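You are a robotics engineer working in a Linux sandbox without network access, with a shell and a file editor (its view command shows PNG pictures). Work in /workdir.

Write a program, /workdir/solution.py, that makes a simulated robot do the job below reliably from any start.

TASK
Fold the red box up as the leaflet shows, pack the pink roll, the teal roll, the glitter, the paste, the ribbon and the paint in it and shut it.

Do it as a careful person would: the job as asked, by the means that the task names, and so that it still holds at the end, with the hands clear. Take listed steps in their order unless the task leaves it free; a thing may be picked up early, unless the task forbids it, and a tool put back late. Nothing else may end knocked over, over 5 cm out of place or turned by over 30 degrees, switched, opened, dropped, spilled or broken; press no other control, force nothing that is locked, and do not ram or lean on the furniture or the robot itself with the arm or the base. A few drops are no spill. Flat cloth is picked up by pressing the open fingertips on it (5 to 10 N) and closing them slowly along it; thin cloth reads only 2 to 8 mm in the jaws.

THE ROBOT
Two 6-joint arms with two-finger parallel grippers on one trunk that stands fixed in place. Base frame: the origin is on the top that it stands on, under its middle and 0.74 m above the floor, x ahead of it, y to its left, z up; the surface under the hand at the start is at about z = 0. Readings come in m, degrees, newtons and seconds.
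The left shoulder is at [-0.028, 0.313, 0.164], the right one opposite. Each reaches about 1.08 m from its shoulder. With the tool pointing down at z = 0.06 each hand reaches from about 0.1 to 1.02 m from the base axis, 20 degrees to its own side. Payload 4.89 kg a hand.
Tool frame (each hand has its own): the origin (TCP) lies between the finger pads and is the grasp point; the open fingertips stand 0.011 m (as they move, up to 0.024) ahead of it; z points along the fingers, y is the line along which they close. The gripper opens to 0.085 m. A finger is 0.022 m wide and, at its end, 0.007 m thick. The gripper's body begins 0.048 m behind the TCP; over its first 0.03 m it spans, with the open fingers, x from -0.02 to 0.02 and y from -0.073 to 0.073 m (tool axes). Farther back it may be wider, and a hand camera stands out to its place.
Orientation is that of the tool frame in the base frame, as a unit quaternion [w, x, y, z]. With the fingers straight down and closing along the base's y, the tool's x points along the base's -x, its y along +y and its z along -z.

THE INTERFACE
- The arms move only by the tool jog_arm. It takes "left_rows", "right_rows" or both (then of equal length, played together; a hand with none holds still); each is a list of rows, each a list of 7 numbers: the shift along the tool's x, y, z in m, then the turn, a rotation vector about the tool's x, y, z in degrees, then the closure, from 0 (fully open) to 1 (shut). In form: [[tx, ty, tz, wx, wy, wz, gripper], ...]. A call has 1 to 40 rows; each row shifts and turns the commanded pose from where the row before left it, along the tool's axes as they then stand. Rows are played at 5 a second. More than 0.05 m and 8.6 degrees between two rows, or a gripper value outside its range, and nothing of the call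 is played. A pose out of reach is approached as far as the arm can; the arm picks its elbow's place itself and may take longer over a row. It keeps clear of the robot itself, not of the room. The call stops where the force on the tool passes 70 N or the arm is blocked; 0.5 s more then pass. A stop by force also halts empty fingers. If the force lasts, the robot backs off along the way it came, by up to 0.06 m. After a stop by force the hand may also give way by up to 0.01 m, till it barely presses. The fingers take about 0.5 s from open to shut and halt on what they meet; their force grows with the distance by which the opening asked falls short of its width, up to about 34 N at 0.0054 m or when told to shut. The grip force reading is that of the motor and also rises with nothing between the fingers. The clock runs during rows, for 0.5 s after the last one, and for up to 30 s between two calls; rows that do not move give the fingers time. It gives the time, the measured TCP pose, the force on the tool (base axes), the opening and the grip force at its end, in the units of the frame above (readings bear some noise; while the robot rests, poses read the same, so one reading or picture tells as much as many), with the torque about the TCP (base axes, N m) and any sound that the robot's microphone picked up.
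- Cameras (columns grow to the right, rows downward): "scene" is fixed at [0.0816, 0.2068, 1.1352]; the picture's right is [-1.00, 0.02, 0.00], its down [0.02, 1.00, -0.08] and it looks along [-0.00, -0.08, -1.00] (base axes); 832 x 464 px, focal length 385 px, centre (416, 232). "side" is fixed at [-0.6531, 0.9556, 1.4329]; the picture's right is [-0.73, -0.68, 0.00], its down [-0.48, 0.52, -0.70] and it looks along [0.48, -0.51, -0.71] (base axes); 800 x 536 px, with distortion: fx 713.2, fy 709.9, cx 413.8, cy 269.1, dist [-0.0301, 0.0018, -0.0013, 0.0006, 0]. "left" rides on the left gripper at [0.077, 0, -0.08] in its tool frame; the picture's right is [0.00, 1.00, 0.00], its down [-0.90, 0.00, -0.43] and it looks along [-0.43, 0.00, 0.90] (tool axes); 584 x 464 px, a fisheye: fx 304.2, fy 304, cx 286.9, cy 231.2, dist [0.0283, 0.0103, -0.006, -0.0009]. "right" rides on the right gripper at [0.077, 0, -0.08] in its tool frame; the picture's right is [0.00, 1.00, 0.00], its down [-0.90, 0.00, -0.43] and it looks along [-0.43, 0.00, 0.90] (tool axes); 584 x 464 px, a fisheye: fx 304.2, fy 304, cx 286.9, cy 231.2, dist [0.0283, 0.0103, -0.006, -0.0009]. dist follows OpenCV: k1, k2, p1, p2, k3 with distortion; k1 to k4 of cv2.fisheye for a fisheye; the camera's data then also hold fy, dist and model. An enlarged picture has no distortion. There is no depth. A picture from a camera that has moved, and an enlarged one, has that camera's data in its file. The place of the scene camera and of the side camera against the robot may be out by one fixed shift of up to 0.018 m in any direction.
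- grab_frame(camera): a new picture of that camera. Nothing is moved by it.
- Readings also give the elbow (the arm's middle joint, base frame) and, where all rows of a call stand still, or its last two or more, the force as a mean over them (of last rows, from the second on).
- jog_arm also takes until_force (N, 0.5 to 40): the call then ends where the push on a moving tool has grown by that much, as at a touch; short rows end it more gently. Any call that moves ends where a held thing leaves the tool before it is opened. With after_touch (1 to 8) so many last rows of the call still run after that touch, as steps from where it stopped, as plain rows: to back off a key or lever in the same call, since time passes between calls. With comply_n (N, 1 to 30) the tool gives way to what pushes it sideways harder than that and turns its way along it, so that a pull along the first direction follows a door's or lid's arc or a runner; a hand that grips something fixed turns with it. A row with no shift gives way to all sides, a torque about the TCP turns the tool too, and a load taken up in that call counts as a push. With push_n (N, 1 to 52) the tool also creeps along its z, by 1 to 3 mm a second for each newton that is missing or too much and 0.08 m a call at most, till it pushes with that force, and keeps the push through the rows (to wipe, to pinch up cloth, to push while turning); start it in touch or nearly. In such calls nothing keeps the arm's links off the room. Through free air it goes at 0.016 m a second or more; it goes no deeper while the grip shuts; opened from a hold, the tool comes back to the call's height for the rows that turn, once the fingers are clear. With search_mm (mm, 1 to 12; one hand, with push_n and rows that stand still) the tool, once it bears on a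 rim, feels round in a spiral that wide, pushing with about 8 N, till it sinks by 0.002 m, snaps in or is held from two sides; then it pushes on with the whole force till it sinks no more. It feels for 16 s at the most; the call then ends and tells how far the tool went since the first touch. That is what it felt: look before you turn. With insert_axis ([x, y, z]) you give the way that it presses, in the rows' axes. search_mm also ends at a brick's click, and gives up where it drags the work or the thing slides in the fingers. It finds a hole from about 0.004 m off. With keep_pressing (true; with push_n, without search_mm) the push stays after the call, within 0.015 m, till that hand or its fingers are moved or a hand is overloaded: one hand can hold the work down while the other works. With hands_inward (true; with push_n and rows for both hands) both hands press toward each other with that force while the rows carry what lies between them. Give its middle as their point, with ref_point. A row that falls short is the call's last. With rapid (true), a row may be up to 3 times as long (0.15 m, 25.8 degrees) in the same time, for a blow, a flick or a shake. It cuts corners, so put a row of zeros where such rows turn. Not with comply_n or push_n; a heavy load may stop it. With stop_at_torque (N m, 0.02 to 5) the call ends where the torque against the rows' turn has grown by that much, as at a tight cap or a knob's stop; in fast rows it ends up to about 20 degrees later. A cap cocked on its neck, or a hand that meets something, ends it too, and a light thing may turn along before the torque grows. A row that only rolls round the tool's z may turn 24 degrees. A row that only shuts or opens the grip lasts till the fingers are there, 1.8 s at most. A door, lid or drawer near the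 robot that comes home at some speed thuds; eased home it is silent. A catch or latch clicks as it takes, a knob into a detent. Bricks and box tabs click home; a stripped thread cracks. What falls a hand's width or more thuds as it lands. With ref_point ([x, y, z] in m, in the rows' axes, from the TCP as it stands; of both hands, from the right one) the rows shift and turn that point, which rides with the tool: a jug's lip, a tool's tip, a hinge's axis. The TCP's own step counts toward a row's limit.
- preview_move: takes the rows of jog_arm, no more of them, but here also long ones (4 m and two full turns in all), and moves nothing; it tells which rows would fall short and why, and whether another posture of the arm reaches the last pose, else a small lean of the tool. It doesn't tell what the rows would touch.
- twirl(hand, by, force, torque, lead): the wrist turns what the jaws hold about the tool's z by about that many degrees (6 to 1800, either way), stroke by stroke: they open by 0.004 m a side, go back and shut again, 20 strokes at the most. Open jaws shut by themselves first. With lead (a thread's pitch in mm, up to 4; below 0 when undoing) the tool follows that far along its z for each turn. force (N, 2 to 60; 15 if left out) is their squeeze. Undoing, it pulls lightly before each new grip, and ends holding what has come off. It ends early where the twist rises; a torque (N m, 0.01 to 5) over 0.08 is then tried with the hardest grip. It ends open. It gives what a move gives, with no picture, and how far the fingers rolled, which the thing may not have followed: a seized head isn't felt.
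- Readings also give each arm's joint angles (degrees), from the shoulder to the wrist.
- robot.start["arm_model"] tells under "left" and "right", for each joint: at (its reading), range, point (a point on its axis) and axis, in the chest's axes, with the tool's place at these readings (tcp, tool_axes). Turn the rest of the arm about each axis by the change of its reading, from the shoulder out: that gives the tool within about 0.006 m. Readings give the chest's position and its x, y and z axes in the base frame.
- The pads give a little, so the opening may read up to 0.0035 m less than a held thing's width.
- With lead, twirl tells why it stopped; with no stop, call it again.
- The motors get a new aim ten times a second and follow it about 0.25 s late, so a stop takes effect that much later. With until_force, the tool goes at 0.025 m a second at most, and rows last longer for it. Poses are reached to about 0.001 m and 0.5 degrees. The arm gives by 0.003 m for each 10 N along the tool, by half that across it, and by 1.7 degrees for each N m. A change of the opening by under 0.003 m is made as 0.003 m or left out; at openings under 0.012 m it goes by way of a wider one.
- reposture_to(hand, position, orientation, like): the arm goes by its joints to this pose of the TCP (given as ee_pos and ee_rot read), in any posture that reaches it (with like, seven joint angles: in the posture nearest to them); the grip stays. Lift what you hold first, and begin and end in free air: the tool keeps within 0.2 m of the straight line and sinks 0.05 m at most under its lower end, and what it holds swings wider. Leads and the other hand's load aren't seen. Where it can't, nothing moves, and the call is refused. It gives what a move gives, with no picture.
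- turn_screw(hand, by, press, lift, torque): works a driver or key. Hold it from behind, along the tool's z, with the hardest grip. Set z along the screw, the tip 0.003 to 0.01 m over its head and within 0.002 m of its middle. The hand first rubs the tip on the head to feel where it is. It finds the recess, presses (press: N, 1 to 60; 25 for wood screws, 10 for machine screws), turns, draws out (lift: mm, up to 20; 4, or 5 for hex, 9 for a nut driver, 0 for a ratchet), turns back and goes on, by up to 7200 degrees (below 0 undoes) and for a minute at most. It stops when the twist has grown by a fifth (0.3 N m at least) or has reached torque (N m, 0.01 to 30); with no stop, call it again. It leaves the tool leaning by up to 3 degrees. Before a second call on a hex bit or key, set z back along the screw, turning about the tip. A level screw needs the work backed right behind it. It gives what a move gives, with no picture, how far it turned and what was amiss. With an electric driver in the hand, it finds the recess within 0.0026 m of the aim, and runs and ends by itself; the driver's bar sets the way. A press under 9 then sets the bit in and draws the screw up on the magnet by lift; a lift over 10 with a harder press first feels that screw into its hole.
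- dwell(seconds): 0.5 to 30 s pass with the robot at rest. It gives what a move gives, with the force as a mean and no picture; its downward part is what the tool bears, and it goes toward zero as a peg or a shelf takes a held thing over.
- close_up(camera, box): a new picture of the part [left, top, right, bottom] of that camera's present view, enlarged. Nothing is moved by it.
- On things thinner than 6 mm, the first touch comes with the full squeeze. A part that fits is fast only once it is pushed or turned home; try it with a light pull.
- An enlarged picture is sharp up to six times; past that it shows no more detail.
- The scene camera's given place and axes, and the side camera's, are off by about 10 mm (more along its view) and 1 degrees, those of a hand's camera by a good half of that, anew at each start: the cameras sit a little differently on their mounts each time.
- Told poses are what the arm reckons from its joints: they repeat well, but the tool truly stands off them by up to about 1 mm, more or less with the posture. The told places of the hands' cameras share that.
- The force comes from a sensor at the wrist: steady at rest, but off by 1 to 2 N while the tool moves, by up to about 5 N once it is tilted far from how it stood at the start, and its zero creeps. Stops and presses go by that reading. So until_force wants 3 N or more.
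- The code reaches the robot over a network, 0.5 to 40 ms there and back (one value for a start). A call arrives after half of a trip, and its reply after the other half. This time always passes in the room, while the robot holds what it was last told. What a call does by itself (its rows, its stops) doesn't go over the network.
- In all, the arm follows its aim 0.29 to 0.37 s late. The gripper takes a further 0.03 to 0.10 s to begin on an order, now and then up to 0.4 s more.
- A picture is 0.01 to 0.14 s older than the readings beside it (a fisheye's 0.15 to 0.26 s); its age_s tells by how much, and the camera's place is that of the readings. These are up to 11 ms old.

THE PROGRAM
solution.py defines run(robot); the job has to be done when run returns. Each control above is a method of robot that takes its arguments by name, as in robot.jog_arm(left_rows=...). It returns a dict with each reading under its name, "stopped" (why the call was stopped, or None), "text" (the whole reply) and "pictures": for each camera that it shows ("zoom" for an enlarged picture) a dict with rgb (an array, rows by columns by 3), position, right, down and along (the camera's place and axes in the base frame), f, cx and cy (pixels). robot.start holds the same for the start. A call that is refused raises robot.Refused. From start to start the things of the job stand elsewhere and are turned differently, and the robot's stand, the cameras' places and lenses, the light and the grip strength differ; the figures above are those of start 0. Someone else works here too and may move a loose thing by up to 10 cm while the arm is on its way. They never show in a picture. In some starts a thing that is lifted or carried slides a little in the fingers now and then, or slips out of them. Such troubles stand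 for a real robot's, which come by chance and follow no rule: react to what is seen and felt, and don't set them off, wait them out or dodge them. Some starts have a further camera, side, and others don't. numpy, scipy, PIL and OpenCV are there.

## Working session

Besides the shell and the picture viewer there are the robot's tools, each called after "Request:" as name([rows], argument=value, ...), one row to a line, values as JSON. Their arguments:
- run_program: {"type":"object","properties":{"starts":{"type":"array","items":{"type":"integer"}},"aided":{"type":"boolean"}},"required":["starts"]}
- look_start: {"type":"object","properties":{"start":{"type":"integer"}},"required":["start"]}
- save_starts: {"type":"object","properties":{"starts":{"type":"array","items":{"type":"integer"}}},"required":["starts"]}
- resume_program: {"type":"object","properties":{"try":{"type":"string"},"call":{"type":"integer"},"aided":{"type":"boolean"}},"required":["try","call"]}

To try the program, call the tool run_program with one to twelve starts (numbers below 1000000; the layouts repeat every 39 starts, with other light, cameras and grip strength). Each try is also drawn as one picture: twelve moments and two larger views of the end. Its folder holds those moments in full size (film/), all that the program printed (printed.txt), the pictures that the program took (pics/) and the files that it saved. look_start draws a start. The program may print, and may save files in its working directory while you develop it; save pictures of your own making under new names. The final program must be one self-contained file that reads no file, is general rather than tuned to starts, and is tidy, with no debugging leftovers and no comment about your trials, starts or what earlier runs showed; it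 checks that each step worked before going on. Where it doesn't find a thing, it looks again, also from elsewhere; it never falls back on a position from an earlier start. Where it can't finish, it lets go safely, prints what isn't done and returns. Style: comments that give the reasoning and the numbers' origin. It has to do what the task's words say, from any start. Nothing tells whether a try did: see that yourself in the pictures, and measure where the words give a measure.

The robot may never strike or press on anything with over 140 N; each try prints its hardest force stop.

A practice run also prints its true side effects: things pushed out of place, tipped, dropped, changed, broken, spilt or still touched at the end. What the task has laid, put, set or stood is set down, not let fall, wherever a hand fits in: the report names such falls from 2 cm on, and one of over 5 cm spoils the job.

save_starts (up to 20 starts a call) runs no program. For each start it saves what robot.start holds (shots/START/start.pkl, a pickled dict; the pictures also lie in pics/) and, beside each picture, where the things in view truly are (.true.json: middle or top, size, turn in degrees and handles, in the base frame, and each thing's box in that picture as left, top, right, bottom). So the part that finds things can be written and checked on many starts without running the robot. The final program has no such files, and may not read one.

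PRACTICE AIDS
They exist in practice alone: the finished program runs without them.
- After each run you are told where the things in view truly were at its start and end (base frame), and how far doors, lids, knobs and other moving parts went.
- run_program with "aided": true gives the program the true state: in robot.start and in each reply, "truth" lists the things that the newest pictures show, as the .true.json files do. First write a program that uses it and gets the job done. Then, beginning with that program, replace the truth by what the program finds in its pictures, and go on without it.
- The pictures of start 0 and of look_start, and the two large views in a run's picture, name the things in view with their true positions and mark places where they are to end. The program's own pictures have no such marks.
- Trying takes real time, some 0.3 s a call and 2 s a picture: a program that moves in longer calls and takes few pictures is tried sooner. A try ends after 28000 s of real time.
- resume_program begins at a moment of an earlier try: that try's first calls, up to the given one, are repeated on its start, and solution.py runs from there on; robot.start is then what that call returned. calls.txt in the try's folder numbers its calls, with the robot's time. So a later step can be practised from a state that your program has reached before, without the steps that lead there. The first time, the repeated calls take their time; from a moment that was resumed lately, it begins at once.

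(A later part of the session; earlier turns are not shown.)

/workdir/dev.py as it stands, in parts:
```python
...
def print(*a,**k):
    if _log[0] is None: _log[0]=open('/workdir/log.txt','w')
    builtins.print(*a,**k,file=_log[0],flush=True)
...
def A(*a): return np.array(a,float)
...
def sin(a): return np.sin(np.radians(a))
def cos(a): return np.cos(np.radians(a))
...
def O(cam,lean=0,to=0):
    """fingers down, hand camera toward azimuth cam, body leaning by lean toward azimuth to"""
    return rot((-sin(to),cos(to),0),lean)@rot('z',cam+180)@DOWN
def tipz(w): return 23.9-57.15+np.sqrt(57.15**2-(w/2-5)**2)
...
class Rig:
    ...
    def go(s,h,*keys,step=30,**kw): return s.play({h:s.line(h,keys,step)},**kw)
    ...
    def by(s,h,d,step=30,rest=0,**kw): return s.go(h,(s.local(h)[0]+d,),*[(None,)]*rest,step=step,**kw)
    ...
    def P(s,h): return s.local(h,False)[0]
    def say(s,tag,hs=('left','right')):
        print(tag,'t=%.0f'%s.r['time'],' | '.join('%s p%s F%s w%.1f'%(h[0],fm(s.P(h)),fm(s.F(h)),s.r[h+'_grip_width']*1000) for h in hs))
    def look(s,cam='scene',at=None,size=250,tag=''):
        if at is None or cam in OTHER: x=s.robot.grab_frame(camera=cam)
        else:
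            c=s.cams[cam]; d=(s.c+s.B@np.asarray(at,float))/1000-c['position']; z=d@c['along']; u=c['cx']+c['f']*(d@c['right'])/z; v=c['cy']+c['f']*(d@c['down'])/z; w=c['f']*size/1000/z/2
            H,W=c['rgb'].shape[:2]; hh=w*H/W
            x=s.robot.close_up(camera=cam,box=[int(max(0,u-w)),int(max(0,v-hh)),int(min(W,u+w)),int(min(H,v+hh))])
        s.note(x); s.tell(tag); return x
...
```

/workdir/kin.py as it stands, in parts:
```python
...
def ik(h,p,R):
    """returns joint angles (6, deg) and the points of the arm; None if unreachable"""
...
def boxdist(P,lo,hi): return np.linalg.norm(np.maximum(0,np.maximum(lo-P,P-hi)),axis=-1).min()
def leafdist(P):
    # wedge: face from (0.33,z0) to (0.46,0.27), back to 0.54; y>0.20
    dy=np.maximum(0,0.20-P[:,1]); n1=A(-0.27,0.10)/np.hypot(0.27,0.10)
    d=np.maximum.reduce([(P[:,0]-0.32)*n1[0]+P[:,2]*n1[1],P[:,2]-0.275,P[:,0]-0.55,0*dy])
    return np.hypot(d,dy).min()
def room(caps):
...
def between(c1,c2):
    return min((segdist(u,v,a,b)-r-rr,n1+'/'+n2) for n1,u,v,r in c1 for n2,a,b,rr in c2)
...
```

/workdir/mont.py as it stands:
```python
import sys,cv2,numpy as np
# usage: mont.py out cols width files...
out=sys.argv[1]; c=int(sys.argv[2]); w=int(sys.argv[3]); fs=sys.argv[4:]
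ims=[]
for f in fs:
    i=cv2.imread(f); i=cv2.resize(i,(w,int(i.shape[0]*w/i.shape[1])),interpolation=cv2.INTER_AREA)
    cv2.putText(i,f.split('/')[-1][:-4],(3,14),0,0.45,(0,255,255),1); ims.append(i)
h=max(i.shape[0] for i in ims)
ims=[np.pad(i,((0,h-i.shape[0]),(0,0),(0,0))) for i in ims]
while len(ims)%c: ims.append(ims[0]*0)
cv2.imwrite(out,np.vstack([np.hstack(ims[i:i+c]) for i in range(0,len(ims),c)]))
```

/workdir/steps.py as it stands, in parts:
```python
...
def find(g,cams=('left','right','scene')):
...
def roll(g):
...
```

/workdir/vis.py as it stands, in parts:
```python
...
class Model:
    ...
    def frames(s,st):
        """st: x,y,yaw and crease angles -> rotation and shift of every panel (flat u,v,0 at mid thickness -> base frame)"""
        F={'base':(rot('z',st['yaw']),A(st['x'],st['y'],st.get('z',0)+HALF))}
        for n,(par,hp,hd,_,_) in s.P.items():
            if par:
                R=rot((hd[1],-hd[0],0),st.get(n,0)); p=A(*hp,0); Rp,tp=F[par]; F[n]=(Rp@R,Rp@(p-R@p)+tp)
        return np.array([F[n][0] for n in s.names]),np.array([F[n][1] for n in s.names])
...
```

```bash
cd /workdir; grep -E 'PEAK|over|STOP' log.txt
```

```text
over t=58 l p(-53.8 70.0 53.4) F(1.2 2.2 5.6) w0.0
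PEAK 135.0 0 70.1
over t=65 l p(-53.9 70.3 53.3) F(-0.2 3.1 2.9) w0.0
PEAK 134.9 0 73.9
over t=73 l p(-54.1 70.8 53.2) F(0.2 2.1 2.4) w0.0
PEAK 134.4 5 79.1
over t=86 l p(-54.1 71.5 53.1) F(0.7 2.1 2.5) w0.0
PEAK 133.7 10 79.1
over t=104 l p(-54.1 71.7 52.6) F(0.3 2.3 2.2) w0.0
PEAK 133.9 30 79.1
over t=142 l p(-53.9 72.9 52.8) F(0.7 2.1 2.9) w0.0
PEAK 132.7 60 79.1
over t=210 l p(-53.7 68.6 48.1) F(-1.2 5.8 9.9) w0.0
PEAK 141.6 10 84.8
over t=228 l p(-53.8 66.6 44.8) F(-4.3 8.7 18.9) w0.0
PEAK 148.2 10 91.9
```

```bash
cd /workdir
awk '$2>281 && $2<299' runs/025_start1/calls.txt | tr '\n' ';'; python mont.py /tmp/m.png 3 500 $(ls runs/025_start1/pics/*.png | sed -n '12,17p'); ls runs/025_start1/pics/*.png | sed -n '12,17p'
```

```text
138 281.5 s jog_arm;139 281.5 s grab_frame;140 284.6 s jog_arm;141 285.7 s jog_arm;142 289.4 s jog_arm;143 289.4 s grab_frame;144 291.7 s jog_arm;145 291.7 s grab_frame;146 291.7 s close_up;147 293.8 s jog_arm;148 293.8 s grab_frame;149 295.3 s jog_arm;150 295.3 s grab_frame;151 297.0 s jog_arm;152 297.0 s grab_frame;153 297.1 s close_up;154 298.3 s jog_arm;155 298.4 s grab_frame;runs/025_start1/pics/180_left.png
runs/025_start1/pics/182_left.png
runs/025_start1/pics/183_zoom.png
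runs/025_start1/pics/186_left.png
runs/025_start1/pics/188_left.png
runs/025_start1/pics/190_left.png
```

View /tmp/m.png

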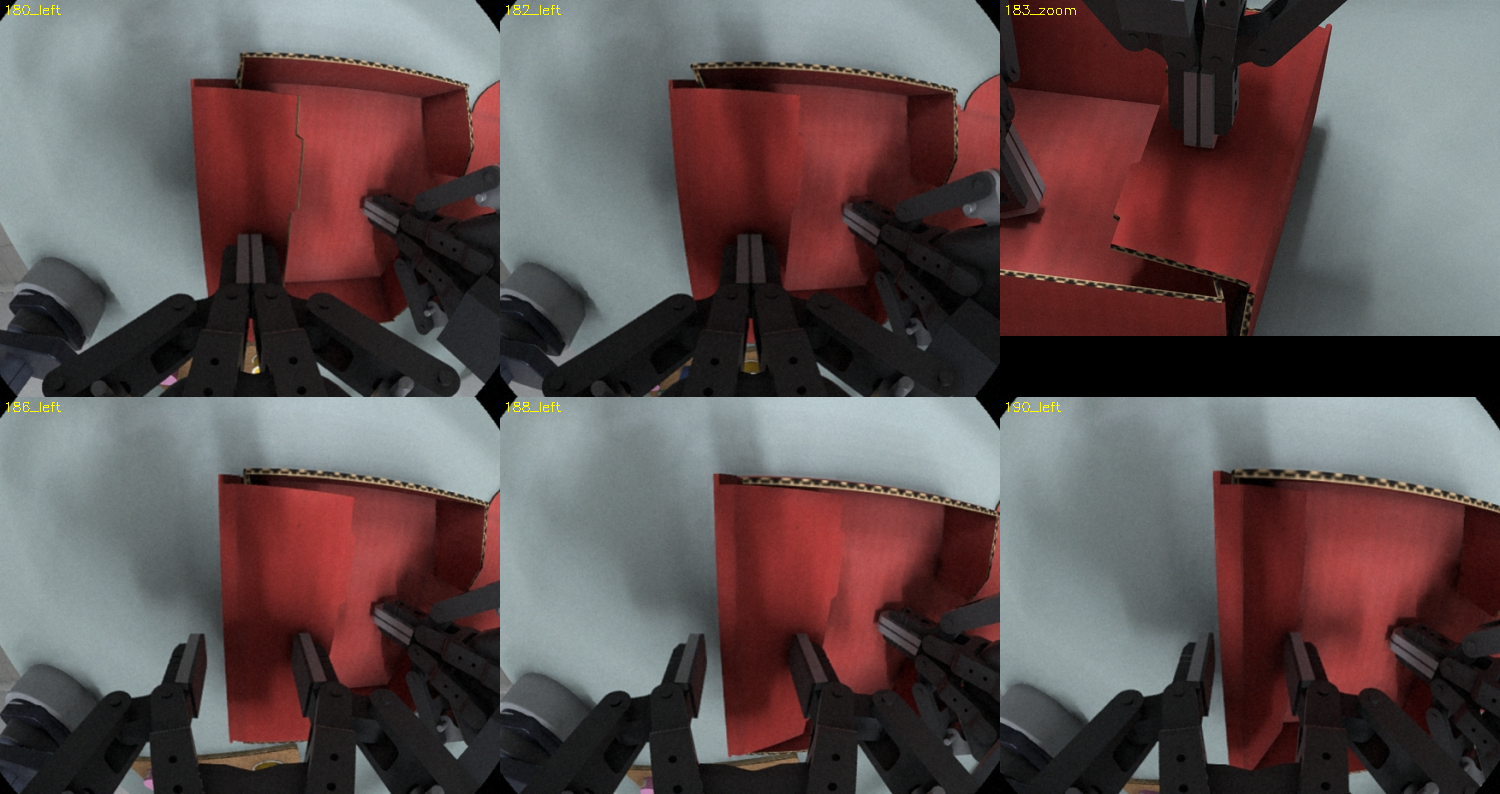

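```bash
cd /workdir
cat > solution.py <<'E'
import sys; sys.path.insert(0,'/workdir')
from steps import *
def run(robot):
    g=Rig(robot); g.limit=-12; find(g); h='left'; v=5
    inner=lambda u,z,w: A(u-w/2,v,z+tipz(w))
    g.cmd['right']=(g.cmd['right'][0]-Z*7,g.cmd['right'][1])
    g.go(h,(None,None,36),(None,)); g.say('start')
    for w,z in((28,22),(22,23),(17,24.5),(13,25.5)):
        g.go(h,(inner(-73.5+w,z,w),None,w),(None,),(None,)); g.say('close'); g.look(h)
    g.go(h,(inner(-73+9.3,25.5,9.3),None,0),(None,),(None,)); g.say('shut'); g.look(h)
    g.by(h,A(0,0,-3),rest=2); g.say('seat'); g.look(h)
    g.go(h,(None,None,30),(None,),(None,)); g.look(h); g.say('MARK rolled')
E
```

```text
(no output)
```

Request:
resume_program(try="025_start1", call=151, aided=true)

```text
start 1: the program ran to its end; ended at 308 s after 16 calls; force stops 0; side effects: kit box is still touched; picture: runs/027_start1/film.png
truly, at the start (base frame, m): red box middle [0.154, 0.068, 0.002], turned -105.0 degrees; roll middle [0.065, -0.15, 0.017], turned -89.0 degrees; red box inside top [0.156, 0.067, 0.003], turned -105.0 degrees; roll middle [0.066, -0.226, 0.017], turned -89.0 degrees; glitter middle [0.137, -0.149, 0.018], turned -89.0 degrees; paste middle [0.138, -0.225, 0.018], turned -89.0 degrees; ribbon middle [0.209, -0.148, 0.017], turned -89.0 degrees; paint middle [0.21, -0.224, 0.017], turned -89.0 degrees; red box lid flap middle [0.422, -0.003, 0.002], turned to 0.0 degrees (shut 90.0, open 0.0); red box lid middle [0.337, 0.019, 0.002], turned to 0.0 degrees (shut 90.0, open 0.0); red box right lid wing middle [0.314, -0.08, 0.002], turned to 0.0 degrees (shut 90.0, open 0.0); red box left lid wing middle [0.366, 0.116, 0.002], turned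 to 0.0 degrees (shut 90.0, open 0.0); red box back wall middle [0.248, 0.043, 0.002], turned to -0.0 degrees (shut 90.0, open 0.0); red box right back ear middle [0.219, -0.065, 0.002], turned to 0.0 degrees (shut 90.0, open 0.0); red box left back ear middle [0.277, 0.151, 0.002], turned to 0.0 degrees (shut 90.0, open 0.0); board of kit goods middle [0.137, -0.187, 0.004], turned -89.0 degrees
truly, at the end (base frame, m): red box middle [0.293, 0.057, 0.001], turned -103.0 degrees; roll middle [0.065, -0.15, 0.017], turned -89.0 degrees; red box inside top [0.295, 0.056, 0.003], turned -103.0 degrees; roll middle [0.066, -0.226, 0.017], turned -89.0 degrees; glitter middle [0.137, -0.149, 0.018], turned -89.0 degrees; paste middle [0.138, -0.225, 0.018], turned -89.0 degrees; ribbon middle [0.209, -0.148, 0.017], turned -89.0 degrees; paint middle [0.21, -0.224, 0.017], turned -89.0 degrees; red box wall top middle [0.226, 0.072, 0.054], turned to 69.6 degrees (shut 90.0, open 0.0); red box inner wall middle [0.23, 0.071, 0.03], turned to 108.7 degrees (shut 90.0, open 0.0); red box front wall middle [0.223, 0.072, 0.027], turned to 89.8 degrees (shut 90.0, open 0.0); red box left front ear middle [0.239, 0.128, 0.028], turned to 89.6 degrees (shut 90.0, open 0.0); red box back wall middle [0.388, 0.035, 0.002], turned to 0.1 degrees (shut 90.0, open 0.0); red box right back ear middle [0.35, -0.017, 0.028], turned to 83.4 degrees (shut 90.0, open 0.0); red box right front ear middle [0.213, 0.015, 0.028], turned to 89.6 degrees (shut 90.0, open 0.0); red box left back ear middle [0.377, 0.098, 0.028], turned to 81.1 degrees (shut 90.0, open 0.0)
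truly, parts that move: red box lid flap turns from 90 (shut) to 0 (open) degrees: 0 at the start, 0 to 0 on the way, 0 at the end; red box lid turns from 90 (shut) to 0 (open) degrees: 0 at the start, 0 to 0 on the way, 0 at the end; red box right lid wing turns from 90 (shut) to 0 (open) degrees: 0 at the start, 0 to 0 on the way, 0 at the end; red box left lid wing turns from 90 (shut) to 0 (open) degrees: 0 at the start, 0 to 0 on the way, 0 at the end; red box back wall turns from 90 (shut) to 0 (open) degrees: -0 at the start, -0 to 1 on the way, 0.1 at the end; red box right back ear turns from 90 (shut) to 0 (open) degrees: 0 at the start, 0 to 83.4 on the way, 83.4 at the end; red box left back ear turns from 90 (shut) to 0 (open) degrees: 0 at the start, 0 to 81.2 on the way, 81.1 at the end; red box left front ear turns from 90 (shut) to 0 (open) degrees: 82.6 at the start, 82.6 to 111.5 on the way, 89.6 at the end
```

```bash
cd /workdir; sed 's/box \[/[/; s/ tilt 0//' log.txt
```

```text
  T  [0.294, 0.056, 0.001] -13.0 T=89 I=58 F=88 Lf=90 Rb=83 Rf=90 Lb=81
start t=298 l p(-62.7 4.4 44.5) F(1.6 -0.1 3.8) w35.8 | r p(43.4 0.1 28.9) F(3.3 -1.1 21.4) w0.0
close t=299 l p(-60.1 4.5 43.9) F(0.1 -1.3 2.3) w28.8 | r p(43.4 0.1 28.9) F(2.9 -1.4 21.7) w0.0
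  T  [0.294, 0.056, 0.001] -13.0 T=91 I=58 F=88 Lf=90 Rb=83 Rf=90 Lb=81
close t=301 l p(-62.6 4.9 44.5) F(1.6 1.0 -2.1) w22.7 | r p(43.4 0.2 28.9) F(2.9 -0.9 21.8) w0.0
  T  [0.294, 0.056, 0.001] -13.0 T=96 I=62 F=89 Lf=90 Rb=83 Rf=90 Lb=81
close t=302 l p(-63.5 5.0 45.6) F(4.1 -0.9 -1.0) w20.5 | r p(43.3 0.3 29.0) F(2.6 -0.8 22.3) w0.0
  T  [0.294, 0.056, 0.002] -13.0 T=94 I=66 F=89 Lf=90 Rb=83 Rf=90 Lb=81
close t=303 l p(-65.1 4.8 47.2) F(7.5 -0.3 -4.1) w18.9 | r p(42.9 0.3 29.3) F(0.8 -0.8 23.1) w0.0
  T  [0.293, 0.057, 0.003] -13.0 tilt 1 T=88 I=76 F=89 Lf=90 B=1 Rb=83 Rf=90 Lb=81
shut t=305 l p(-67.9 4.7 47.3) F(3.0 0.3 -2.7) w13.1 | r p(42.5 0.5 29.1) F(0.7 -0.4 22.6) w0.0
  T  [0.293, 0.057, 0.002] -13.0 T=72 I=101 F=89 Lf=90 B=1 Rb=83 Rf=90 Lb=81
seat t=306 l p(-68.4 4.9 46.6) F(-1.2 1.5 5.3) w12.2 | r p(42.5 0.5 29.0) F(0.8 -0.3 22.2) w0.0
  T  [0.293, 0.057, 0.001] -13.0 T=70 I=104 F=90 Lf=90 Rb=83 Rf=90 Lb=81
  T  [0.293, 0.057, 0.001] -13.0 T=70 I=109 F=90 Lf=90 Rb=83 Rf=90 Lb=81
MARK rolled t=308 l p(-68.8 4.9 46.7) F(0.5 0.0 0.9) w30.4 | r p(42.5 0.5 29.0) F(0.9 -0.5 22.2) w0.0
```

```bash
cd /workdir; cat runs/027_start1/calls.txt | tail -18 | tr '\n' ';'; ls runs/027_start1/pics/*.png | tail -3; python mont.py /tmp/m.png 2 600 $(ls runs/027_start1/pics/*.png | tail -2); cat runs/027_start1/printed.txt | head
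```

```text
150 295.3 s grab_frame;151 297.0 s jog_arm;152 297.0 s grab_frame;153 298.1 s jog_arm;154 299.4 s jog_arm;155 299.4 s grab_frame;156 300.6 s jog_arm;157 300.7 s grab_frame;158 301.9 s jog_arm;159 302.0 s grab_frame;160 303.2 s jog_arm;161 303.3 s grab_frame;162 305.1 s jog_arm;163 305.2 s grab_frame;164 306.4 s jog_arm;165 306.5 s grab_frame;166 308.4 s jog_arm;167 308.4 s grab_frame;runs/027_start1/pics/202_left.png
runs/027_start1/pics/204_left.png
runs/027_start1/pics/206_left.png
```

View /tmp/m.png

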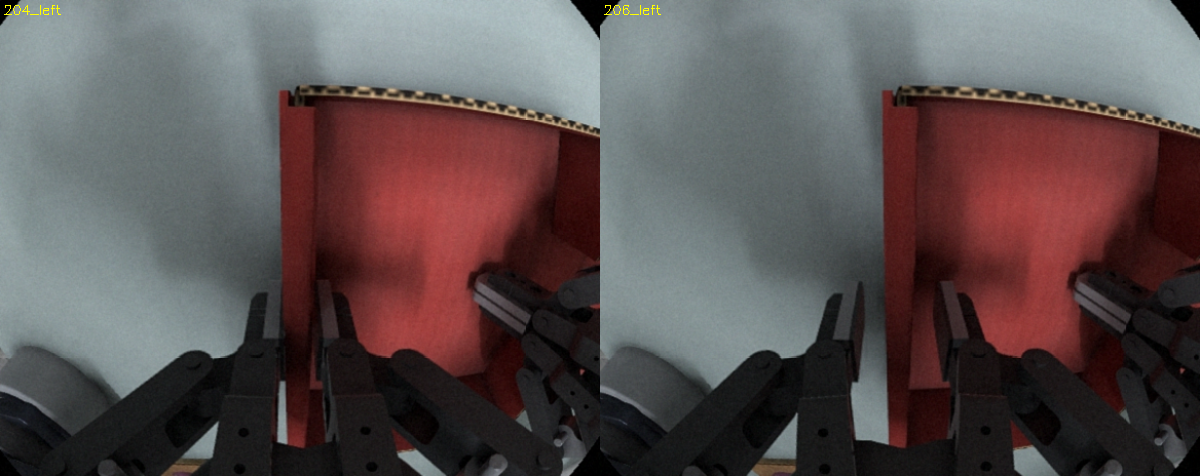

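```bash
cd /workdir; cat > solution.py <<'E'
import sys; sys.path.insert(0,'/workdir')
from steps import *
def run(robot):
    g=Rig(robot); g.limit=-12; find(g); h='left'; v=5
    inner=lambda u,z,w: A(u-w/2,v,z+tipz(w))
    g.go(h,(inner(-73+9.3,25.5,9.3),None,0),(None,),(None,)); g.say('shut'); g.look(h); print(g.r['text']); print(list(g.r))
    g.by(h,A(0,0,-3),rest=2); g.say('seat'); g.look(h); print(g.r['text'][-300:])
    g.go(h,(None,None,25),(None,),(None,)); g.look(h); print(g.r['text'][-300:])
    g.go(h,(inner(-67,66,0),)); g.go(h,(None,None,0),(None,),(None,)); g.go(h,(inner(-67,57,0),),(None,),(None,),step=3)
    for i in range(4):
        g.by(h,A(0,0,-2.5),rest=2); g.say('press'); g.look(h); print(g.r['text'][-200:])
    g.by(h,A(0,0,20),rest=2); g.look(h); g.say('MARK seated')
E
```

```text
(no output)
```

Request:
resume_program(try="027_start1", call=160, aided=true)

```text
start 1: the program ran to its end; ended at 319 s after 20 calls; force stops 0; side effects: kit box is still touched; picture: runs/028_start1/film.png
truly, at the start (base frame, m): red box middle [0.154, 0.068, 0.002], turned -105.0 degrees; roll middle [0.065, -0.15, 0.017], turned -89.0 degrees; red box inside top [0.156, 0.067, 0.003], turned -105.0 degrees; roll middle [0.066, -0.226, 0.017], turned -89.0 degrees; glitter middle [0.137, -0.149, 0.018], turned -89.0 degrees; paste middle [0.138, -0.225, 0.018], turned -89.0 degrees; ribbon middle [0.209, -0.148, 0.017], turned -89.0 degrees; paint middle [0.21, -0.224, 0.017], turned -89.0 degrees; red box lid flap middle [0.422, -0.003, 0.002], turned to 0.0 degrees (shut 90.0, open 0.0); red box lid middle [0.337, 0.019, 0.002], turned to 0.0 degrees (shut 90.0, open 0.0); red box right lid wing middle [0.314,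 -0.08, 0.002], turned to 0.0 degrees (shut 90.0, open 0.0); red box left lid wing middle [0.366, 0.116, 0.002], turned to 0.0 degrees (shut 90.0, open 0.0); red box back wall middle [0.248, 0.043, 0.002], turned to -0.0 degrees (shut 90.0, open 0.0); red box right back ear middle [0.219, -0.065, 0.002], turned to 0.0 degrees (shut 90.0, open 0.0); red box left back ear middle [0.277, 0.151, 0.002], turned to 0.0 degrees (shut 90.0, open 0.0); board of kit goods middle [0.137, -0.187, 0.004], turned -89.0 degrees
truly, at the end (base frame, m): red box middle [0.292, 0.057, 0.001], turned -103.0 degrees; roll middle [0.065, -0.15, 0.017], turned -89.0 degrees; red box inside top [0.294, 0.056, 0.003], turned -103.0 degrees; roll middle [0.066, -0.226, 0.017], turned -89.0 degrees; glitter middle [0.137, -0.149, 0.018], turned -89.0 degrees; paste middle [0.138, -0.225, 0.018], turned -89.0 degrees; ribbon middle [0.209, -0.148, 0.017], turned -89.0 degrees; paint middle [0.21, -0.224, 0.017], turned -89.0 degrees; red box wall top middle [0.225, 0.072, 0.053], turned to 83.2 degrees (shut 90.0, open 0.0); red box back wall middle [0.387, 0.035, 0.002], turned to 0.1 degrees (shut 90.0, open 0.0); red box inner wall middle [0.229, 0.071, 0.028], turned to 96.0 degrees (shut 90.0, open 0.0); red box right back ear middle [0.349, -0.016, 0.027], turned to 83.3 degrees (shut 90.0, open 0.0); red box front wall middle [0.222, 0.072, 0.027], turned to 89.5 degrees (shut 90.0, open 0.0); red box left back ear middle [0.376, 0.098, 0.027], turned to 81.1 degrees (shut 90.0, open 0.0); red box left front ear middle [0.238, 0.128, 0.028], turned to 89.6 degrees (shut 90.0, open 0.0); red box right side middle [0.273, -0.028, 0.027], turned to 88.9 degrees (shut 90.0, open 0.0)
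truly, parts that move: red box lid flap turns from 90 (shut) to 0 (open) degrees: 0 at the start, 0 to 0 on the way, 0 at the end; red box lid turns from 90 (shut) to 0 (open) degrees: 0 at the start, 0 to 0 on the way, 0 at the end; red box right lid wing turns from 90 (shut) to 0 (open) degrees: 0 at the start, 0 to 0 on the way, 0 at the end; red box left lid wing turns from 90 (shut) to 0 (open) degrees: 0 at the start, 0 to 0 on the way, 0 at the end; red box back wall turns from 90 (shut) to 0 (open) degrees: -0 at the start, -0 to 1 on the way, 0.1 at the end; red box right back ear turns from 90 (shut) to 0 (open) degrees: 0 at the start, 0 to 83.4 on the way, 83.3 at the end; red box left back ear turns from 90 (shut) to 0 (open) degrees: 0 at the start, 0 to 81.2 on the way, 81.1 at the end; red box wall top turns from 90 (shut) to 0 (open) degrees: 89 at the start, 70.4 to 95.7 on the way, 83.2 at the end
```

```bash
cd /workdir; sed 's/box \[/[/; s/ tilt 0//' log.txt | grep -v -E '^(chest|right_|head|left_(ee|joint|elbow|ft|wrist))' | cut -c1-330
```

```text
  T  [0.293, 0.057, 0.003] -13.0 tilt 1 T=88 I=76 F=89 Lf=90 B=1 Rb=83 Lb=81 Rs=89
shut t=305 l p(-69.5 5.1 48.2) F(5.7 0.2 -6.5) w9.3 | r p(42.5 -0.3 29.2) F(-2.5 -0.6 23.5) w0.0
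  T  [0.292, 0.057, 0.002] -13.0 T=70 I=110 F=90 Lf=90 Rb=83 Lb=81 Rs=88
time: 305.2
left_mean force: [5.61, -1.74, -5.54]
left_grip_width: 0.0093
left_grasp_force: 32.4
left joints allow a turn about the tool's z of: [110.0, -230.0]
['stopped', 'text', 'time', 'left_ee_pos', 'left_ee_rot', 'left_wrist_force', 'left_mean force', 'left_ft_torque', 'left_grip_width', 'left_grasp_force', 'left_joint angles', 'left_elbow', 'right_ee_pos', 'right_ee_rot', 'right_wrist_force', 'right_mean force', 'right_ft_torque', 'right_grip_width', 'right_grasp_force', 'right_j
seat t=306 l p(-69.5 4.8 47.3) F(2.7 0.7 0.3) w9.3 | r p(42.5 -0.4 29.1) F(-2.3 -0.1 21.8) w0.0
  T  [0.292, 0.057, 0.001] -13.0 T=71 I=109 F=90 Lf=90 Rb=83 Lb=81 Rs=88
ight_joint angles: [37.4, 25.1, 0.0, 108.6, 119.0, 73.2, -131.7]
left joints allow a turn about the tool's z of: [110.0, -230.0]
  T  [0.292, 0.057, 0.001] -13.0 T=73 I=106 F=90 Lf=90 Rb=83 Lb=81 Rs=88
ight_joint angles: [37.4, 25.1, 0.0, 108.6, 119.1, 73.2, -131.7]
left joints allow a turn about the tool's z of: [110.0, -230.0]
press t=314 l p(-68.6 5.0 79.2) F(0.7 -0.1 1.9) w0.0 | r p(42.6 -0.4 29.1) F(-2.0 -0.4 22.1) w0.0
  T  [0.292, 0.057, 0.001] -13.0 T=76 I=103 F=90 Lf=90 Rb=83 Lb=81 Rs=88
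9]
left joints allow a turn about the tool's z of: [110.0, -230.0]
  NOTE heard: click, click
press t=315 l p(-68.7 5.1 78.4) F(-0.2 0.7 7.6) w0.0 | r p(42.6 -0.4 29.1) F(-1.8 -0.3 22.1) w0.0
  T  [0.292, 0.057, 0.001] -13.0 T=81 I=98 F=90 Lf=90 Rb=83 Lb=81 Rs=89
 about the tool's z of: [110.0, -230.0]
heard: click, click
press t=316 l p(-67.8 5.1 78.3) F(-0.7 1.6 14.9) w0.0 | r p(42.7 -0.3 29.1) F(-1.6 -0.3 22.1) w0.0
  T  [0.292, 0.057, 0.001] -13.0 T=81 I=98 F=90 Lf=90 Rb=83 Lb=81 Rs=89
 joints allow a turn about the tool's z of: [110.0, -230.0]
press t=318 l p(-67.6 5.2 78.1) F(-0.1 3.6 19.9) w0.0 | r p(42.7 -0.3 29.1) F(-1.6 -0.3 22.0) w0.0
  T  [0.292, 0.057, 0.001] -13.0 T=83 I=96 F=90 Lf=91 Rb=83 Lb=81 Rs=89
 joints allow a turn about the tool's z of: [110.0, -230.0]
  T  [0.292, 0.057, 0.001] -13.0 T=83 I=96 F=90 Lf=90 Rb=83 Lb=81 Rs=89
MARK seated t=319 l p(-69.2 4.7 91.0) F(-0.3 0.2 0.6) w0.0 | r p(42.7 -0.3 29.1) F(-1.6 -0.3 22.0) w0.0
```

```bash
cd /workdir
cat > chk.py <<'E'
"""fine hand/panel clearance and whole-arm clearance for planned poses (mm)"""
from dev import *
import vis
M=vis.Model()
def hand_pts(w):
    t=tipz(w); P=[]
    for s in(1,-1):
        for back,hx,y in((0,11,7),(7,13,8),(20,13,15),(35,13,22),(51,13,31),(70,19,46),(88,19,61)):
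            yy=w/2+y if back<=51 else y+(w/2)*(0.28 if back==88 else 0.6)
            P+=[(x,s*q,t-back) for x in(-hx,0,hx) for q in((w/2,yy) if back<51 else (yy/2,yy))]
    P+=[(x,y,-48) for x in(-20,0,20) for y in(-20,0,20)]
    P+=[(42*cos(a),42*sin(a),z) for a in range(0,360,30) for z in(-80,-105,-130,-160)]
    P+=[(x,y,z) for x in(55,75,97) for y in(-20,20) for z in(-68,-105)]
    return np.array(P,float)
def panel_dist(X,fr,skip=()):
    out=[]
    for i,n in enumerate(M.names):
        if n in skip: continue
        x=(X-fr[1][i])@fr[0][i]; poly=np.array(M.P[n][3],float); d=np.roll(poly,-1,0)-poly; L=np.linalg.norm(d,axis=1)+1e-9
        c=(d[:,0]*(x[:,None,1]-poly[:,1])-d[:,1]*(x[:,None,0]-poly[:,0]))/L; ctr=poly.mean(0)
        c*=-np.sign(d[0,0]*(ctr[1]-poly[0,1])-d[0,1]*(ctr[0]-poly[0,0])); e=np.maximum(c.max(1),0)
        out.append((np.hypot(e,x[:,2]).min()-1.5,n))
    return min(out)
def clear(poses,st=None,skip={}):
    """poses: hand -> (p,R,w) world"""
    ks={h:kin.ik(h,p/1000,R) for h,(p,R,w) in poses.items()}
    if any(k is None for k in ks.values()): return (-99,'IK')
    out=[]
    for h,(q,c) in ks.items():
        d=kin.room(c); out+=[(d[0]*1000,h[0]+' '+d[1]),((157-q[2])*5,h[0]+' elbow'),((q[2]-15)*3,h[0]+' stretch'),((170-abs(q[5]))*2,h[0]+' q6'),((70-abs(q[4]-90))*3,h[0]+' q5')]
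        p,R,w=poses[h]; X=hand_pts(w)@R.T+p; out.append((X[30:,2].min()+10,h[0]+' table'))
        if st is not None and h in skip: d=panel_dist(X,M.frames(st),skip[h]); out.append((d[0]+10,h[0]+'/'+d[1]))
    if len(ks)>1: d=kin.between(ks['left'][1],ks['right'][1]); out.append((d[0]*1000,d[1]))
    return min(out)
def grip(st,name,at,along,gam,cam,w):
    """pose of a hand that pinches panel name with its tip at flat point at; tool leans gam from the hinge direction along"""
    i=M.names.index(name); fr=M.frames(st); out=A(*M.P[name][2],0); z=-(cos(gam)*A(*along,0)+sin(gam)*out); y=Z*cam; R=np.c_[np.cross(y,z),y,z]
    return fr[0][i]@(A(*at,0)-z*tipz(w))+fr[1][i],fr[0][i]@R,w
TRAY=dict(Ls=89,Rs=89,Lf=90,Rf=90,Lb=82,Rb=82,F=90,T=85,I=95)
def front(st,v,R,z=18,w=9):
    fr=M.frames(st); return fr[0][0]@(A(-68.3,v,z-1.5)-R[:,2]*tipz(w))+fr[1][0],fr[0][0]@R,w
E
cat > s1.py <<'E'
from chk import *
import builtins,sys,itertools
pr=builtins.print
def op_wing(b,s,g0,g1,cam,Bs,Bm,hold):
    n='Lw' if s>0 else 'Rw'; out=[]
    seq=[(B,0) for B in Bs]+[(Bm,f) for f in(0,40,80,115,147)]
    for B,f in seq:
        st=dict(TRAY,**b,B=B,**{n:f}); gam=g0+(g1-g0)*f/147
        if s>0: st['Rw']=85
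        r=clear({'right':grip(st,n,(222,s*109),(1,0),gam,cam,3),'left':front(st,*hold)},st,{'right':(n,'Lid','Fl')}); out.append((round(r[0]),r[1],B,f))
        if r[0]<-10: break
    return min(out)
for s,Bs in((-1,(15,50,90)),(1,())):
  for g0,g1 in((45,45),(20,50)):
    res=[]
    for x,y,yaw in itertools.product((240,290,330),(0,50,100),(0,-20,-40,-60)):
        for cam in(1,-1):
            res.append((op_wing(dict(x=x,y=y,yaw=yaw),s,g0,g1,cam,Bs,55,(0,O(90))),x,y,yaw,cam))
    pr(s,g0,g1); [pr('  ',r) for r in sorted(res,reverse=True)[:7]]
E
time python s1.py
```

```text
-1 45 45
   ((4, 'r table', 15, 0), 330, 100, -20, 1)
   ((4, 'r table', 15, 0), 290, 100, -20, 1)
   ((4, 'r table', 15, 0), 290, 50, 0, 1)
   ((4, 'r table', 15, 0), 290, 50, 0, -1)
   ((4, 'r table', 15, 0), 290, 0, 0, 1)
   ((4, 'r table', 15, 0), 290, 0, 0, -1)
   ((4, 'r table', 15, 0), 240, 100, -20, 1)
-1 20 50
   ((11, 'r table', 15, 0), 330, 100, -20, 1)
   ((11, 'r table', 15, 0), 330, 100, -40, 1)
   ((11, 'r table', 15, 0), 330, 50, -20, 1)
   ((11, 'r table', 15, 0), 330, 0, -20, 1)
   ((11, 'r table', 15, 0), 330, 0, -20, -1)
   ((11, 'r table', 15, 0), 290, 100, -20, 1)
   ((11, 'r table', 15, 0), 290, 100, -40, 1)
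1 45 45
   ((13, 'r fore/shelf', 55, 40), 240, 0, -60, 1)
   ((13, 'r fore/shelf', 55, 40), 240, 0, -60, -1)
   ((11, 'r fore/shelf', 55, 40), 240, 0, -40, 1)
   ((11, 'r fore/shelf', 55, 40), 240, 0, -40, -1)
   ((9, 'r fore/shelf', 55, 40), 240, 50, -40, 1)
   ((9, 'r fore/shelf', 55, 40), 240, 50, -40, -1)
   ((8, 'r fore/shelf', 55, 40), 240, 50, -60, 1)
1 20 50
   ((21, 'r w1/shelf', 55, 40), 240, 0, -60, 1)
   ((21, 'r w1/shelf', 55, 40), 240, 0, -60, -1)
   ((18, 'r w1/shelf', 55, 40), 240, 50, -60, 1)
   ((18, 'r w1/shelf', 55, 40), 240, 50, -60, -1)
   ((17, 'r w1/shelf', 55, 40), 240, 100, -60, 1)
   ((17, 'r w1/shelf', 55, 40), 240, 100, -60, -1)
   ((10, 'r fore/shelf', 55, 40), 240, 0, -40, 1)
real	0m8.833s
user	0m8.680s
sys	0m0.146s
```

```bash
cd /workdir; cat > s1.py <<'E'
from chk import *
import builtins,sys,itertools
pr=builtins.print
def op_wing(b,s,g0,g1,cam,Bs,Bm,hold):
    n='Lw' if s>0 else 'Rw'; out=[]
    seq=[(B,0) for B in Bs]+[(Bm,f) for f in(0,40,80,115,147)]
    for B,f in seq:
        st=dict(TRAY,**b,B=B,**{n:f}); gam=g0+(g1-g0)*f/147
        if s>0: st['Rw']=85
        r=clear({'right':grip(st,n,(222,s*109),(1,0),gam,cam,3),'left':front(st,*hold)},st,{'right':(n,'Lid','Fl')}); out.append((round(r[0]),r[1],B,f))
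        if r[0]<-10: break
    return min(out)
def op_flap(b,gam,cam,B1,top,hold,v):
    out=[]
    for t in(0,.3,.6,.8,1):
        st=dict(TRAY,**b,B=55+(B1-55)*t,Fl=top*t,Lw=85,Rw=85)
        r=clear({'right':grip(st,'Fl',(275,v),(0,-1),gam,cam,3),'left':front(st,*hold)},st,{'right':('Fl',)}); out.append((round(r[0]),r[1],t))
        if r[0]<-10: break
    return min(out)
hold=(0,O(90))
for x,y,yaw in itertools.product((240,270,300),(30,70,110),(0,-20,-40)):
    b=dict(x=x,y=y,yaw=yaw)
    r=max((op_wing(b,-1,g0,g1,c,(22,50,90),55,hold),g0,c) for g0,g1 in((20,50),(45,45)) for c in(1,-1))
    l=max((op_wing(b,1,g0,g1,c,(),Bm,hold),g0,c) for g0,g1 in((20,50),(45,45)) for c in(1,-1) for Bm in(55,65,75))
    f=max((op_flap(b,gam,c,B1,120,hold,0),gam,c,B1) for gam in(90,70,55) for c in(1,-1) for B1 in(20,35))
    pr(x,y,yaw,'R',*r[0],*r[1:],'| L',*l[0],*l[1:],'| F',*f[0],*f[1:])
E
time python s1.py
```

```text
240 30 0 R 23 l kn/post 22 0 45 1 | L -12 w1/w3 75 80 20 1 | F 16 r/Lid 1 55 1 35
240 30 -20 R -4 r el/wallR 90 0 20 1 | L 4 r q6 65 147 20 1 | F 18 r/Lid 1 70 1 20
240 30 -40 R -28 r w1/wallR 22 0 20 1 | L 9 r fore/shelf 55 40 45 1 | F 18 r/Lid 1 70 1 20
240 70 0 R 25 r w3/leaf 55 147 45 1 | L -20 r kn/leaf 75 0 45 1 | F 16 r/Lid 1 55 1 35
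240 70 -20 R 2 r el/wallR 90 0 20 1 | L -1 r w3/leaf 55 40 20 1 | F 18 r/Lid 1 70 1 20
240 70 -40 R -12 r w1/wallR 22 0 45 1 | L 9 r fore/shelf 55 40 45 1 | F 18 r/Lid 1 70 1 20
240 110 0 R -5 r w3/leaf 55 147 20 1 | L -20 r kn/leaf 75 0 20 1 | F 16 r/Lid 1 55 1 35
240 110 -20 R 20 r el/wallR 90 0 20 1 | L -28 r w3/leaf 55 0 20 1 | F 18 r/Lid 1 70 1 20
240 110 -40 R -6 r el/wallR 90 0 20 1 | L 5 r fore/shelf 55 40 20 1 | F 18 r/Lid 1 70 1 20
270 30 0 R 28 l table 22 0 45 1 | L -28 r body/leaf 75 0 20 1 | F 16 r/Lid 1 55 1 35
270 30 -20 R 14 r el/wallR 90 0 20 1 | L 3 r fore/shelf 55 40 20 -1 | F 18 r/Lid 1 70 1 20
270 30 -40 R -30 r w1/wallR 22 0 20 1 | L 7 r fore/shelf 65 40 45 1 | F 18 r/Lid 1 70 1 20
270 70 0 R 25 r w3/leaf 55 147 45 1 | L -36 r body/leaf 75 0 20 1 | F 16 r/Lid 1 55 1 35
270 70 -20 R 19 r el/wallR 90 0 20 1 | L -1 r w3/leaf 55 40 20 1 | F 18 r/Lid 1 70 1 20
270 70 -40 R -15 r w1/wallR 22 0 45 1 | L 4 r fore/shelf 55 40 45 1 | F 18 r/Lid 1 70 1 20
270 110 0 R -7 r w3/leaf 55 147 45 1 | L -36 r body/leaf 75 0 20 1 | F 16 r/Lid 1 55 1 35
270 110 -20 R 25 r w3/leaf 55 147 20 1 | L -22 r w3/leaf 55 0 20 1 | F 18 r/Lid 1 70 1 20
270 110 -40 R 9 r el/wallR 90 0 20 1 | L -1 r fore/shelf 55 40 20 1 | F 18 r/Lid 1 70 1 20
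300 30 0 R 22 r w3/wallF 22 0 45 1 | L -28 r body/leaf 75 0 20 1 | F 15 r fore/shelf 0 55 1 35
300 30 -20 R 28 l table 22 0 20 1 | L -3 r fore/shelf 55 40 20 -1 | F 18 r/Lid 1 70 1 20
300 30 -40 R -31 r w1/wallR 22 0 20 1 | L 2 r fore/shelf 65 40 45 1 | F 18 r/Lid 1 70 1 20
300 70 0 R 22 r w3/wallF 22 0 45 1 | L -40 r body/leaf 75 0 20 1 | F 16 r/Lid 1 55 1 35
300 70 -20 R 28 l table 22 0 20 1 | L -1 r w3/leaf 55 40 20 1 | F 18 r fore/shelf 0 70 1 20
300 70 -40 R 2 r w1/wallR 22 0 20 1 | L 2 r w3/leaf 65 40 45 1 | F 18 r/Lid 1 70 1 20
300 110 0 R -7 r w3/leaf 55 147 45 1 | L -40 r body/leaf 75 0 20 1 | F 16 r/Lid 1 55 1 35
300 110 -20 R 25 r w3/leaf 55 147 20 1 | L -13 r body/leaf 55 0 20 1 | F 18 r/Lid 1 70 1 20
300 110 -40 R 24 r el/wallR 90 0 20 1 | L -4 r fore/shelf 55 40 20 1 | F 18 r/Lid 1 70 1 20
real	0m24.065s
user	0m24.156s
sys	0m0.076s
```

```bash
cd /workdir; cat > s1.py <<'E'
from chk import *
import builtins,sys,itertools
pr=builtins.print
def floor(st,at,R):
    fr=M.frames(st); return fr[0][0]@tip(A(*at,1.5),R,0)+fr[1][0],fr[0][0]@R,0
def op_wing(b,h,s,gam,cam,B0,B1,hold):
    n='Lw' if s>0 else 'Rw'; out=[]
    for f in(0,40,80,115,147):
        st=dict(TRAY,**b,B=B0+(B1-B0)*f/147,**{n:f})
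        if s>0: st['Rw']=85
        r=clear({h:grip(st,n,(222,s*115),(1,0),gam,cam,3),OTHER[h]:hold(st)},st,{h:(n,'Lid','Fl')}); out.append((round(r[0]),r[1],f))
        if r[0]<0: break
    return min(out)
HL={'pinch':lambda st:front(st,0,O(90)),'pinchL':lambda st:front(st,30,O(90,20,90))}
HR={'side':lambda st:floor(st,(-30,-50),O(-90,20,-100)),'fl':lambda st:floor(st,(-30,-20),O(-120,25,-120))}
for x,y,yaw in itertools.product((250,290),(20,60),(0,-15,-30)):
    b=dict(x=x,y=y,yaw=yaw); BB=((55,55),(70,70),(85,85),(85,55))
    r=max((op_wing(b,'right',-1,22,c,*B,HL[k]),c,B,k) for c in(1,-1) for B in BB for k in HL)
    l=max((op_wing(b,'right',1,22,c,*B,HL[k]),c,B,k) for c in(1,-1) for B in BB for k in HL)
    m=max((op_wing(b,'left',1,22,c,*B,HR[k]),c,B,k) for c in(1,-1) for B in BB for k in HR)
    pr(x,y,yaw,'R',*r[0],*r[1:],'| Lr',*l[0],*l[1:],'| Ll',*m[0],*m[1:])
E
time python s1.py
```

```text
250 20 0 R 28 l table 0 1 (70, 70) pinch | Lr 16 r kn/leaf 0 -1 (85, 55) pinchL | Ll 9 r table 0 1 (85, 85) side
250 20 -15 R 28 l table 0 1 (70, 70) pinch | Lr 3 r q6 147 1 (85, 55) pinchL | Ll -2 l q6 80 1 (85, 85) side
250 20 -30 R 28 l table 0 1 (55, 55) pinch | Lr 4 r w1/shelf 0 1 (85, 85) pinch | Ll 9 r table 0 -1 (70, 70) side
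250 60 0 R 28 l table 0 1 (70, 70) pinch | Lr -3 r kn/leaf 0 1 (85, 85) pinch | Ll -3 l kn/leaf 0 1 (85, 85) side
250 60 -15 R 28 l table 0 1 (70, 70) pinch | Lr -6 r body/leaf 0 1 (85, 85) pinchL | Ll -6 l body/leaf 0 1 (85, 85) side
250 60 -30 R 28 l table 0 1 (55, 55) pinch | Lr 3 r fore/shelf 40 -1 (55, 55) pinchL | Ll 9 l fore/shelf 0 -1 (55, 55) side
290 20 0 R 28 l table 0 1 (70, 70) pinch | Lr -3 r body/leaf 0 1 (85, 85) pinchL | Ll -3 l body/leaf 0 1 (85, 85) side
290 20 -15 R 28 l table 0 1 (70, 70) pinch | Lr 1 r w1/shelf 0 1 (85, 55) pinchL | Ll -9 l q6 80 1 (85, 85) side
290 20 -30 R 28 l table 0 1 (70, 70) pinch | Lr -7 r fore/shelf 40 1 (55, 55) pinchL | Ll 5 l cam/leaf 0 -1 (85, 55) side
290 60 0 R 28 l table 0 1 (70, 70) pinch | Lr -20 r kn/leaf 0 1 (85, 85) pinchL | Ll -20 l kn/leaf 0 1 (85, 85) side
290 60 -15 R 28 l table 0 1 (70, 70) pinch | Lr -3 r w3/leaf 0 1 (55, 55) pinchL | Ll -3 l w3/leaf 0 1 (55, 55) side
290 60 -30 R 28 l table 0 1 (70, 70) pinch | Lr -5 r fore/shelf 40 1 (55, 55) pinchL | Ll 7 l fore/shelf 0 1 (70, 70) side
real	0m13.313s
user	0m13.270s
sys	0m0.132s
```

```bash
cd /workdir; cat >> chk.py <<'E'
def floor(st,at,R):
    fr=M.frames(st); return fr[0][0]@tip(A(*at,1.5),R,0)+fr[1][0],fr[0][0]@R,0
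def footprint(st):
    """clearance of the card from board, post and leaflet"""
    fr=M.frames(st); X=[]
    for i,n in enumerate(M.names):
        p=np.array(M.P[n][3],float); q=np.roll(p,-1,0); p=np.concatenate([p+(q-p)*t for t in(0,.25,.5,.75)]); X.append(np.c_[p,0*p[:,0]]@fr[0][i].T+fr[1][i])
    X=np.concatenate(X)
    return min((kin.boxdist(X,A(0,-280,0),A(265,-91,30)),'card/board'),(kin.leafdist(X/1000)*1000,'card/leaf'),(np.hypot(X[:,0],X[:,1]).min()-90,'card/post'))
E
cat > s2.py <<'E'
from chk import *
import builtins,sys
pr=builtins.print
def op_wing(b,h,s,gam,cam,B0,B1,hold,floor_=0):
    n='Lw' if s>0 else 'Rw'; out=[]
    for f in(0,147,40,80,115):
        st=dict(TRAY,**b,B=B0+(B1-B0)*f/147,**{n:f})
        if s>0: st['Rw']=85
        r=clear({h:grip(st,n,(222,s*115),(1,0),gam,cam,3),OTHER[h]:hold(st)},st,{h:(n,'Lid','Fl')}); 
        if f==0: r=min(r,footprint(st))
        out.append((round(r[0]),r[1],f))
        if r[0]<floor_: break
    return min(out)
if __name__=='__main__':
  rng=np.random.default_rng(int(sys.argv[1])); res=[]
  for i in range(7000):
    b=dict(x=rng.integers(200,400),y=rng.integers(-100,100),yaw=rng.integers(-110,30)); B0,B1=rng.integers(45,88,2); c=rng.choice([1,-1]); hv=rng.choice([-30,0,30]); hc=rng.choice([90,-90]); ln=rng.choice([-20,0,20])
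    r=op_wing(b,'right',1,22,c,B0,B1,lambda st:front(st,hv,O(hc,ln,90)),12)
    if r[0]>12: res.append((r,*map(int,(*b.values(),B0,B1,c,hv,hc,ln))))
  for r in sorted(res,reverse=True)[:14]: pr(r)
E
sed -i 's/X\[30:,2\].min()+10/X[48:,2].min()+10/' chk.py; (timeout 280 python s2.py 1 > /tmp/o1 &  timeout 280 python s2.py 2 > /tmp/o2; wait); cat /tmp/o1 /tmp/o2
```

```text
((35, 'l table', 0), 279, 97, -106, 79, 70, 1, -30, -90, 0)
((35, 'l table', 0), 269, 41, -106, 72, 79, 1, 0, -90, 0)
((35, 'l table', 0), 236, 64, -77, 60, 75, 1, -30, 90, 0)
((35, 'l table', 0), 226, 54, -98, 80, 80, 1, -30, 90, 0)
((35, 'l table', 0), 221, 86, -70, 64, 69, 1, 30, -90, 0)
((35, 'card/board', 0), 255, 30, -93, 67, 80, 1, 30, -90, 0)
((34, 'r w3/shelf', 40), 263, 67, -78, 54, 72, 1, 0, 90, 0)
((34, 'r w1/shelf', 40), 219, 82, -64, 60, 62, 1, -30, 90, 0)
((34, 'l elbow', 0), 210, 83, -71, 52, 63, 1, 30, -90, 0)
((33, 'r w3/shelf', 40), 288, 99, -96, 70, 76, 1, 0, -90, 0)
((33, 'card/board', 0), 292, 54, -87, 47, 84, 1, 0, -90, 0)
((32, 'r w1/shelf', 0), 215, 65, -73, 79, 47, 1, 0, -90, 0)
((32, 'l elbow', 0), 233, 93, -109, 79, 70, 1, -30, -90, 0)
((31, 'r el/wallR', 147), 244, 79, -87, 57, 67, 1, -30, 90, 0)
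((35, 'l table', 0), 303, 73, -88, 54, 56, 1, -30, 90, 0)
((35, 'l table', 0), 275, 69, -100, 83, 74, 1, 0, -90, 0)
((35, 'l table', 0), 216, 74, -74, 50, 74, 1, 30, 90, 0)
((35, 'card/post', 0), 217, 85, -95, 79, 78, 1, 0, 90, 0)
((35, 'card/leaf', 0), 298, 97, -94, 57, 78, 1, -30, -90, 0)
((34, 'l elbow', 0), 222, 83, -67, 63, 46, 1, 0, -90, 0)
((33, 'r el/wallR', 147), 254, 65, -79, 52, 58, 1, 0, -90, 0)
((32, 'r w3/shelf', 40), 277, 68, -85, 67, 50, 1, -30, 90, 0)
((31, 'card/leaf', 0), 227, 91, -76, 50, 55, 1, 0, -90, 0)
((30, 'w3/kn', 147), 278, 65, -80, 49, 84, 1, 30, -90, 0)
((30, 'l table', 0), 321, 47, -102, 60, 67, 1, 0, -90, -20)
((30, 'l table', 0), 293, 63, -90, 51, 73, 1, 0, -90, -20)
((30, 'l table', 0), 264, 44, -91, 69, 86, 1, 30, 90, -20)
((30, 'l table', 0), 257, 74, -77, 46, 72, -1, 0, -90, 20)
```

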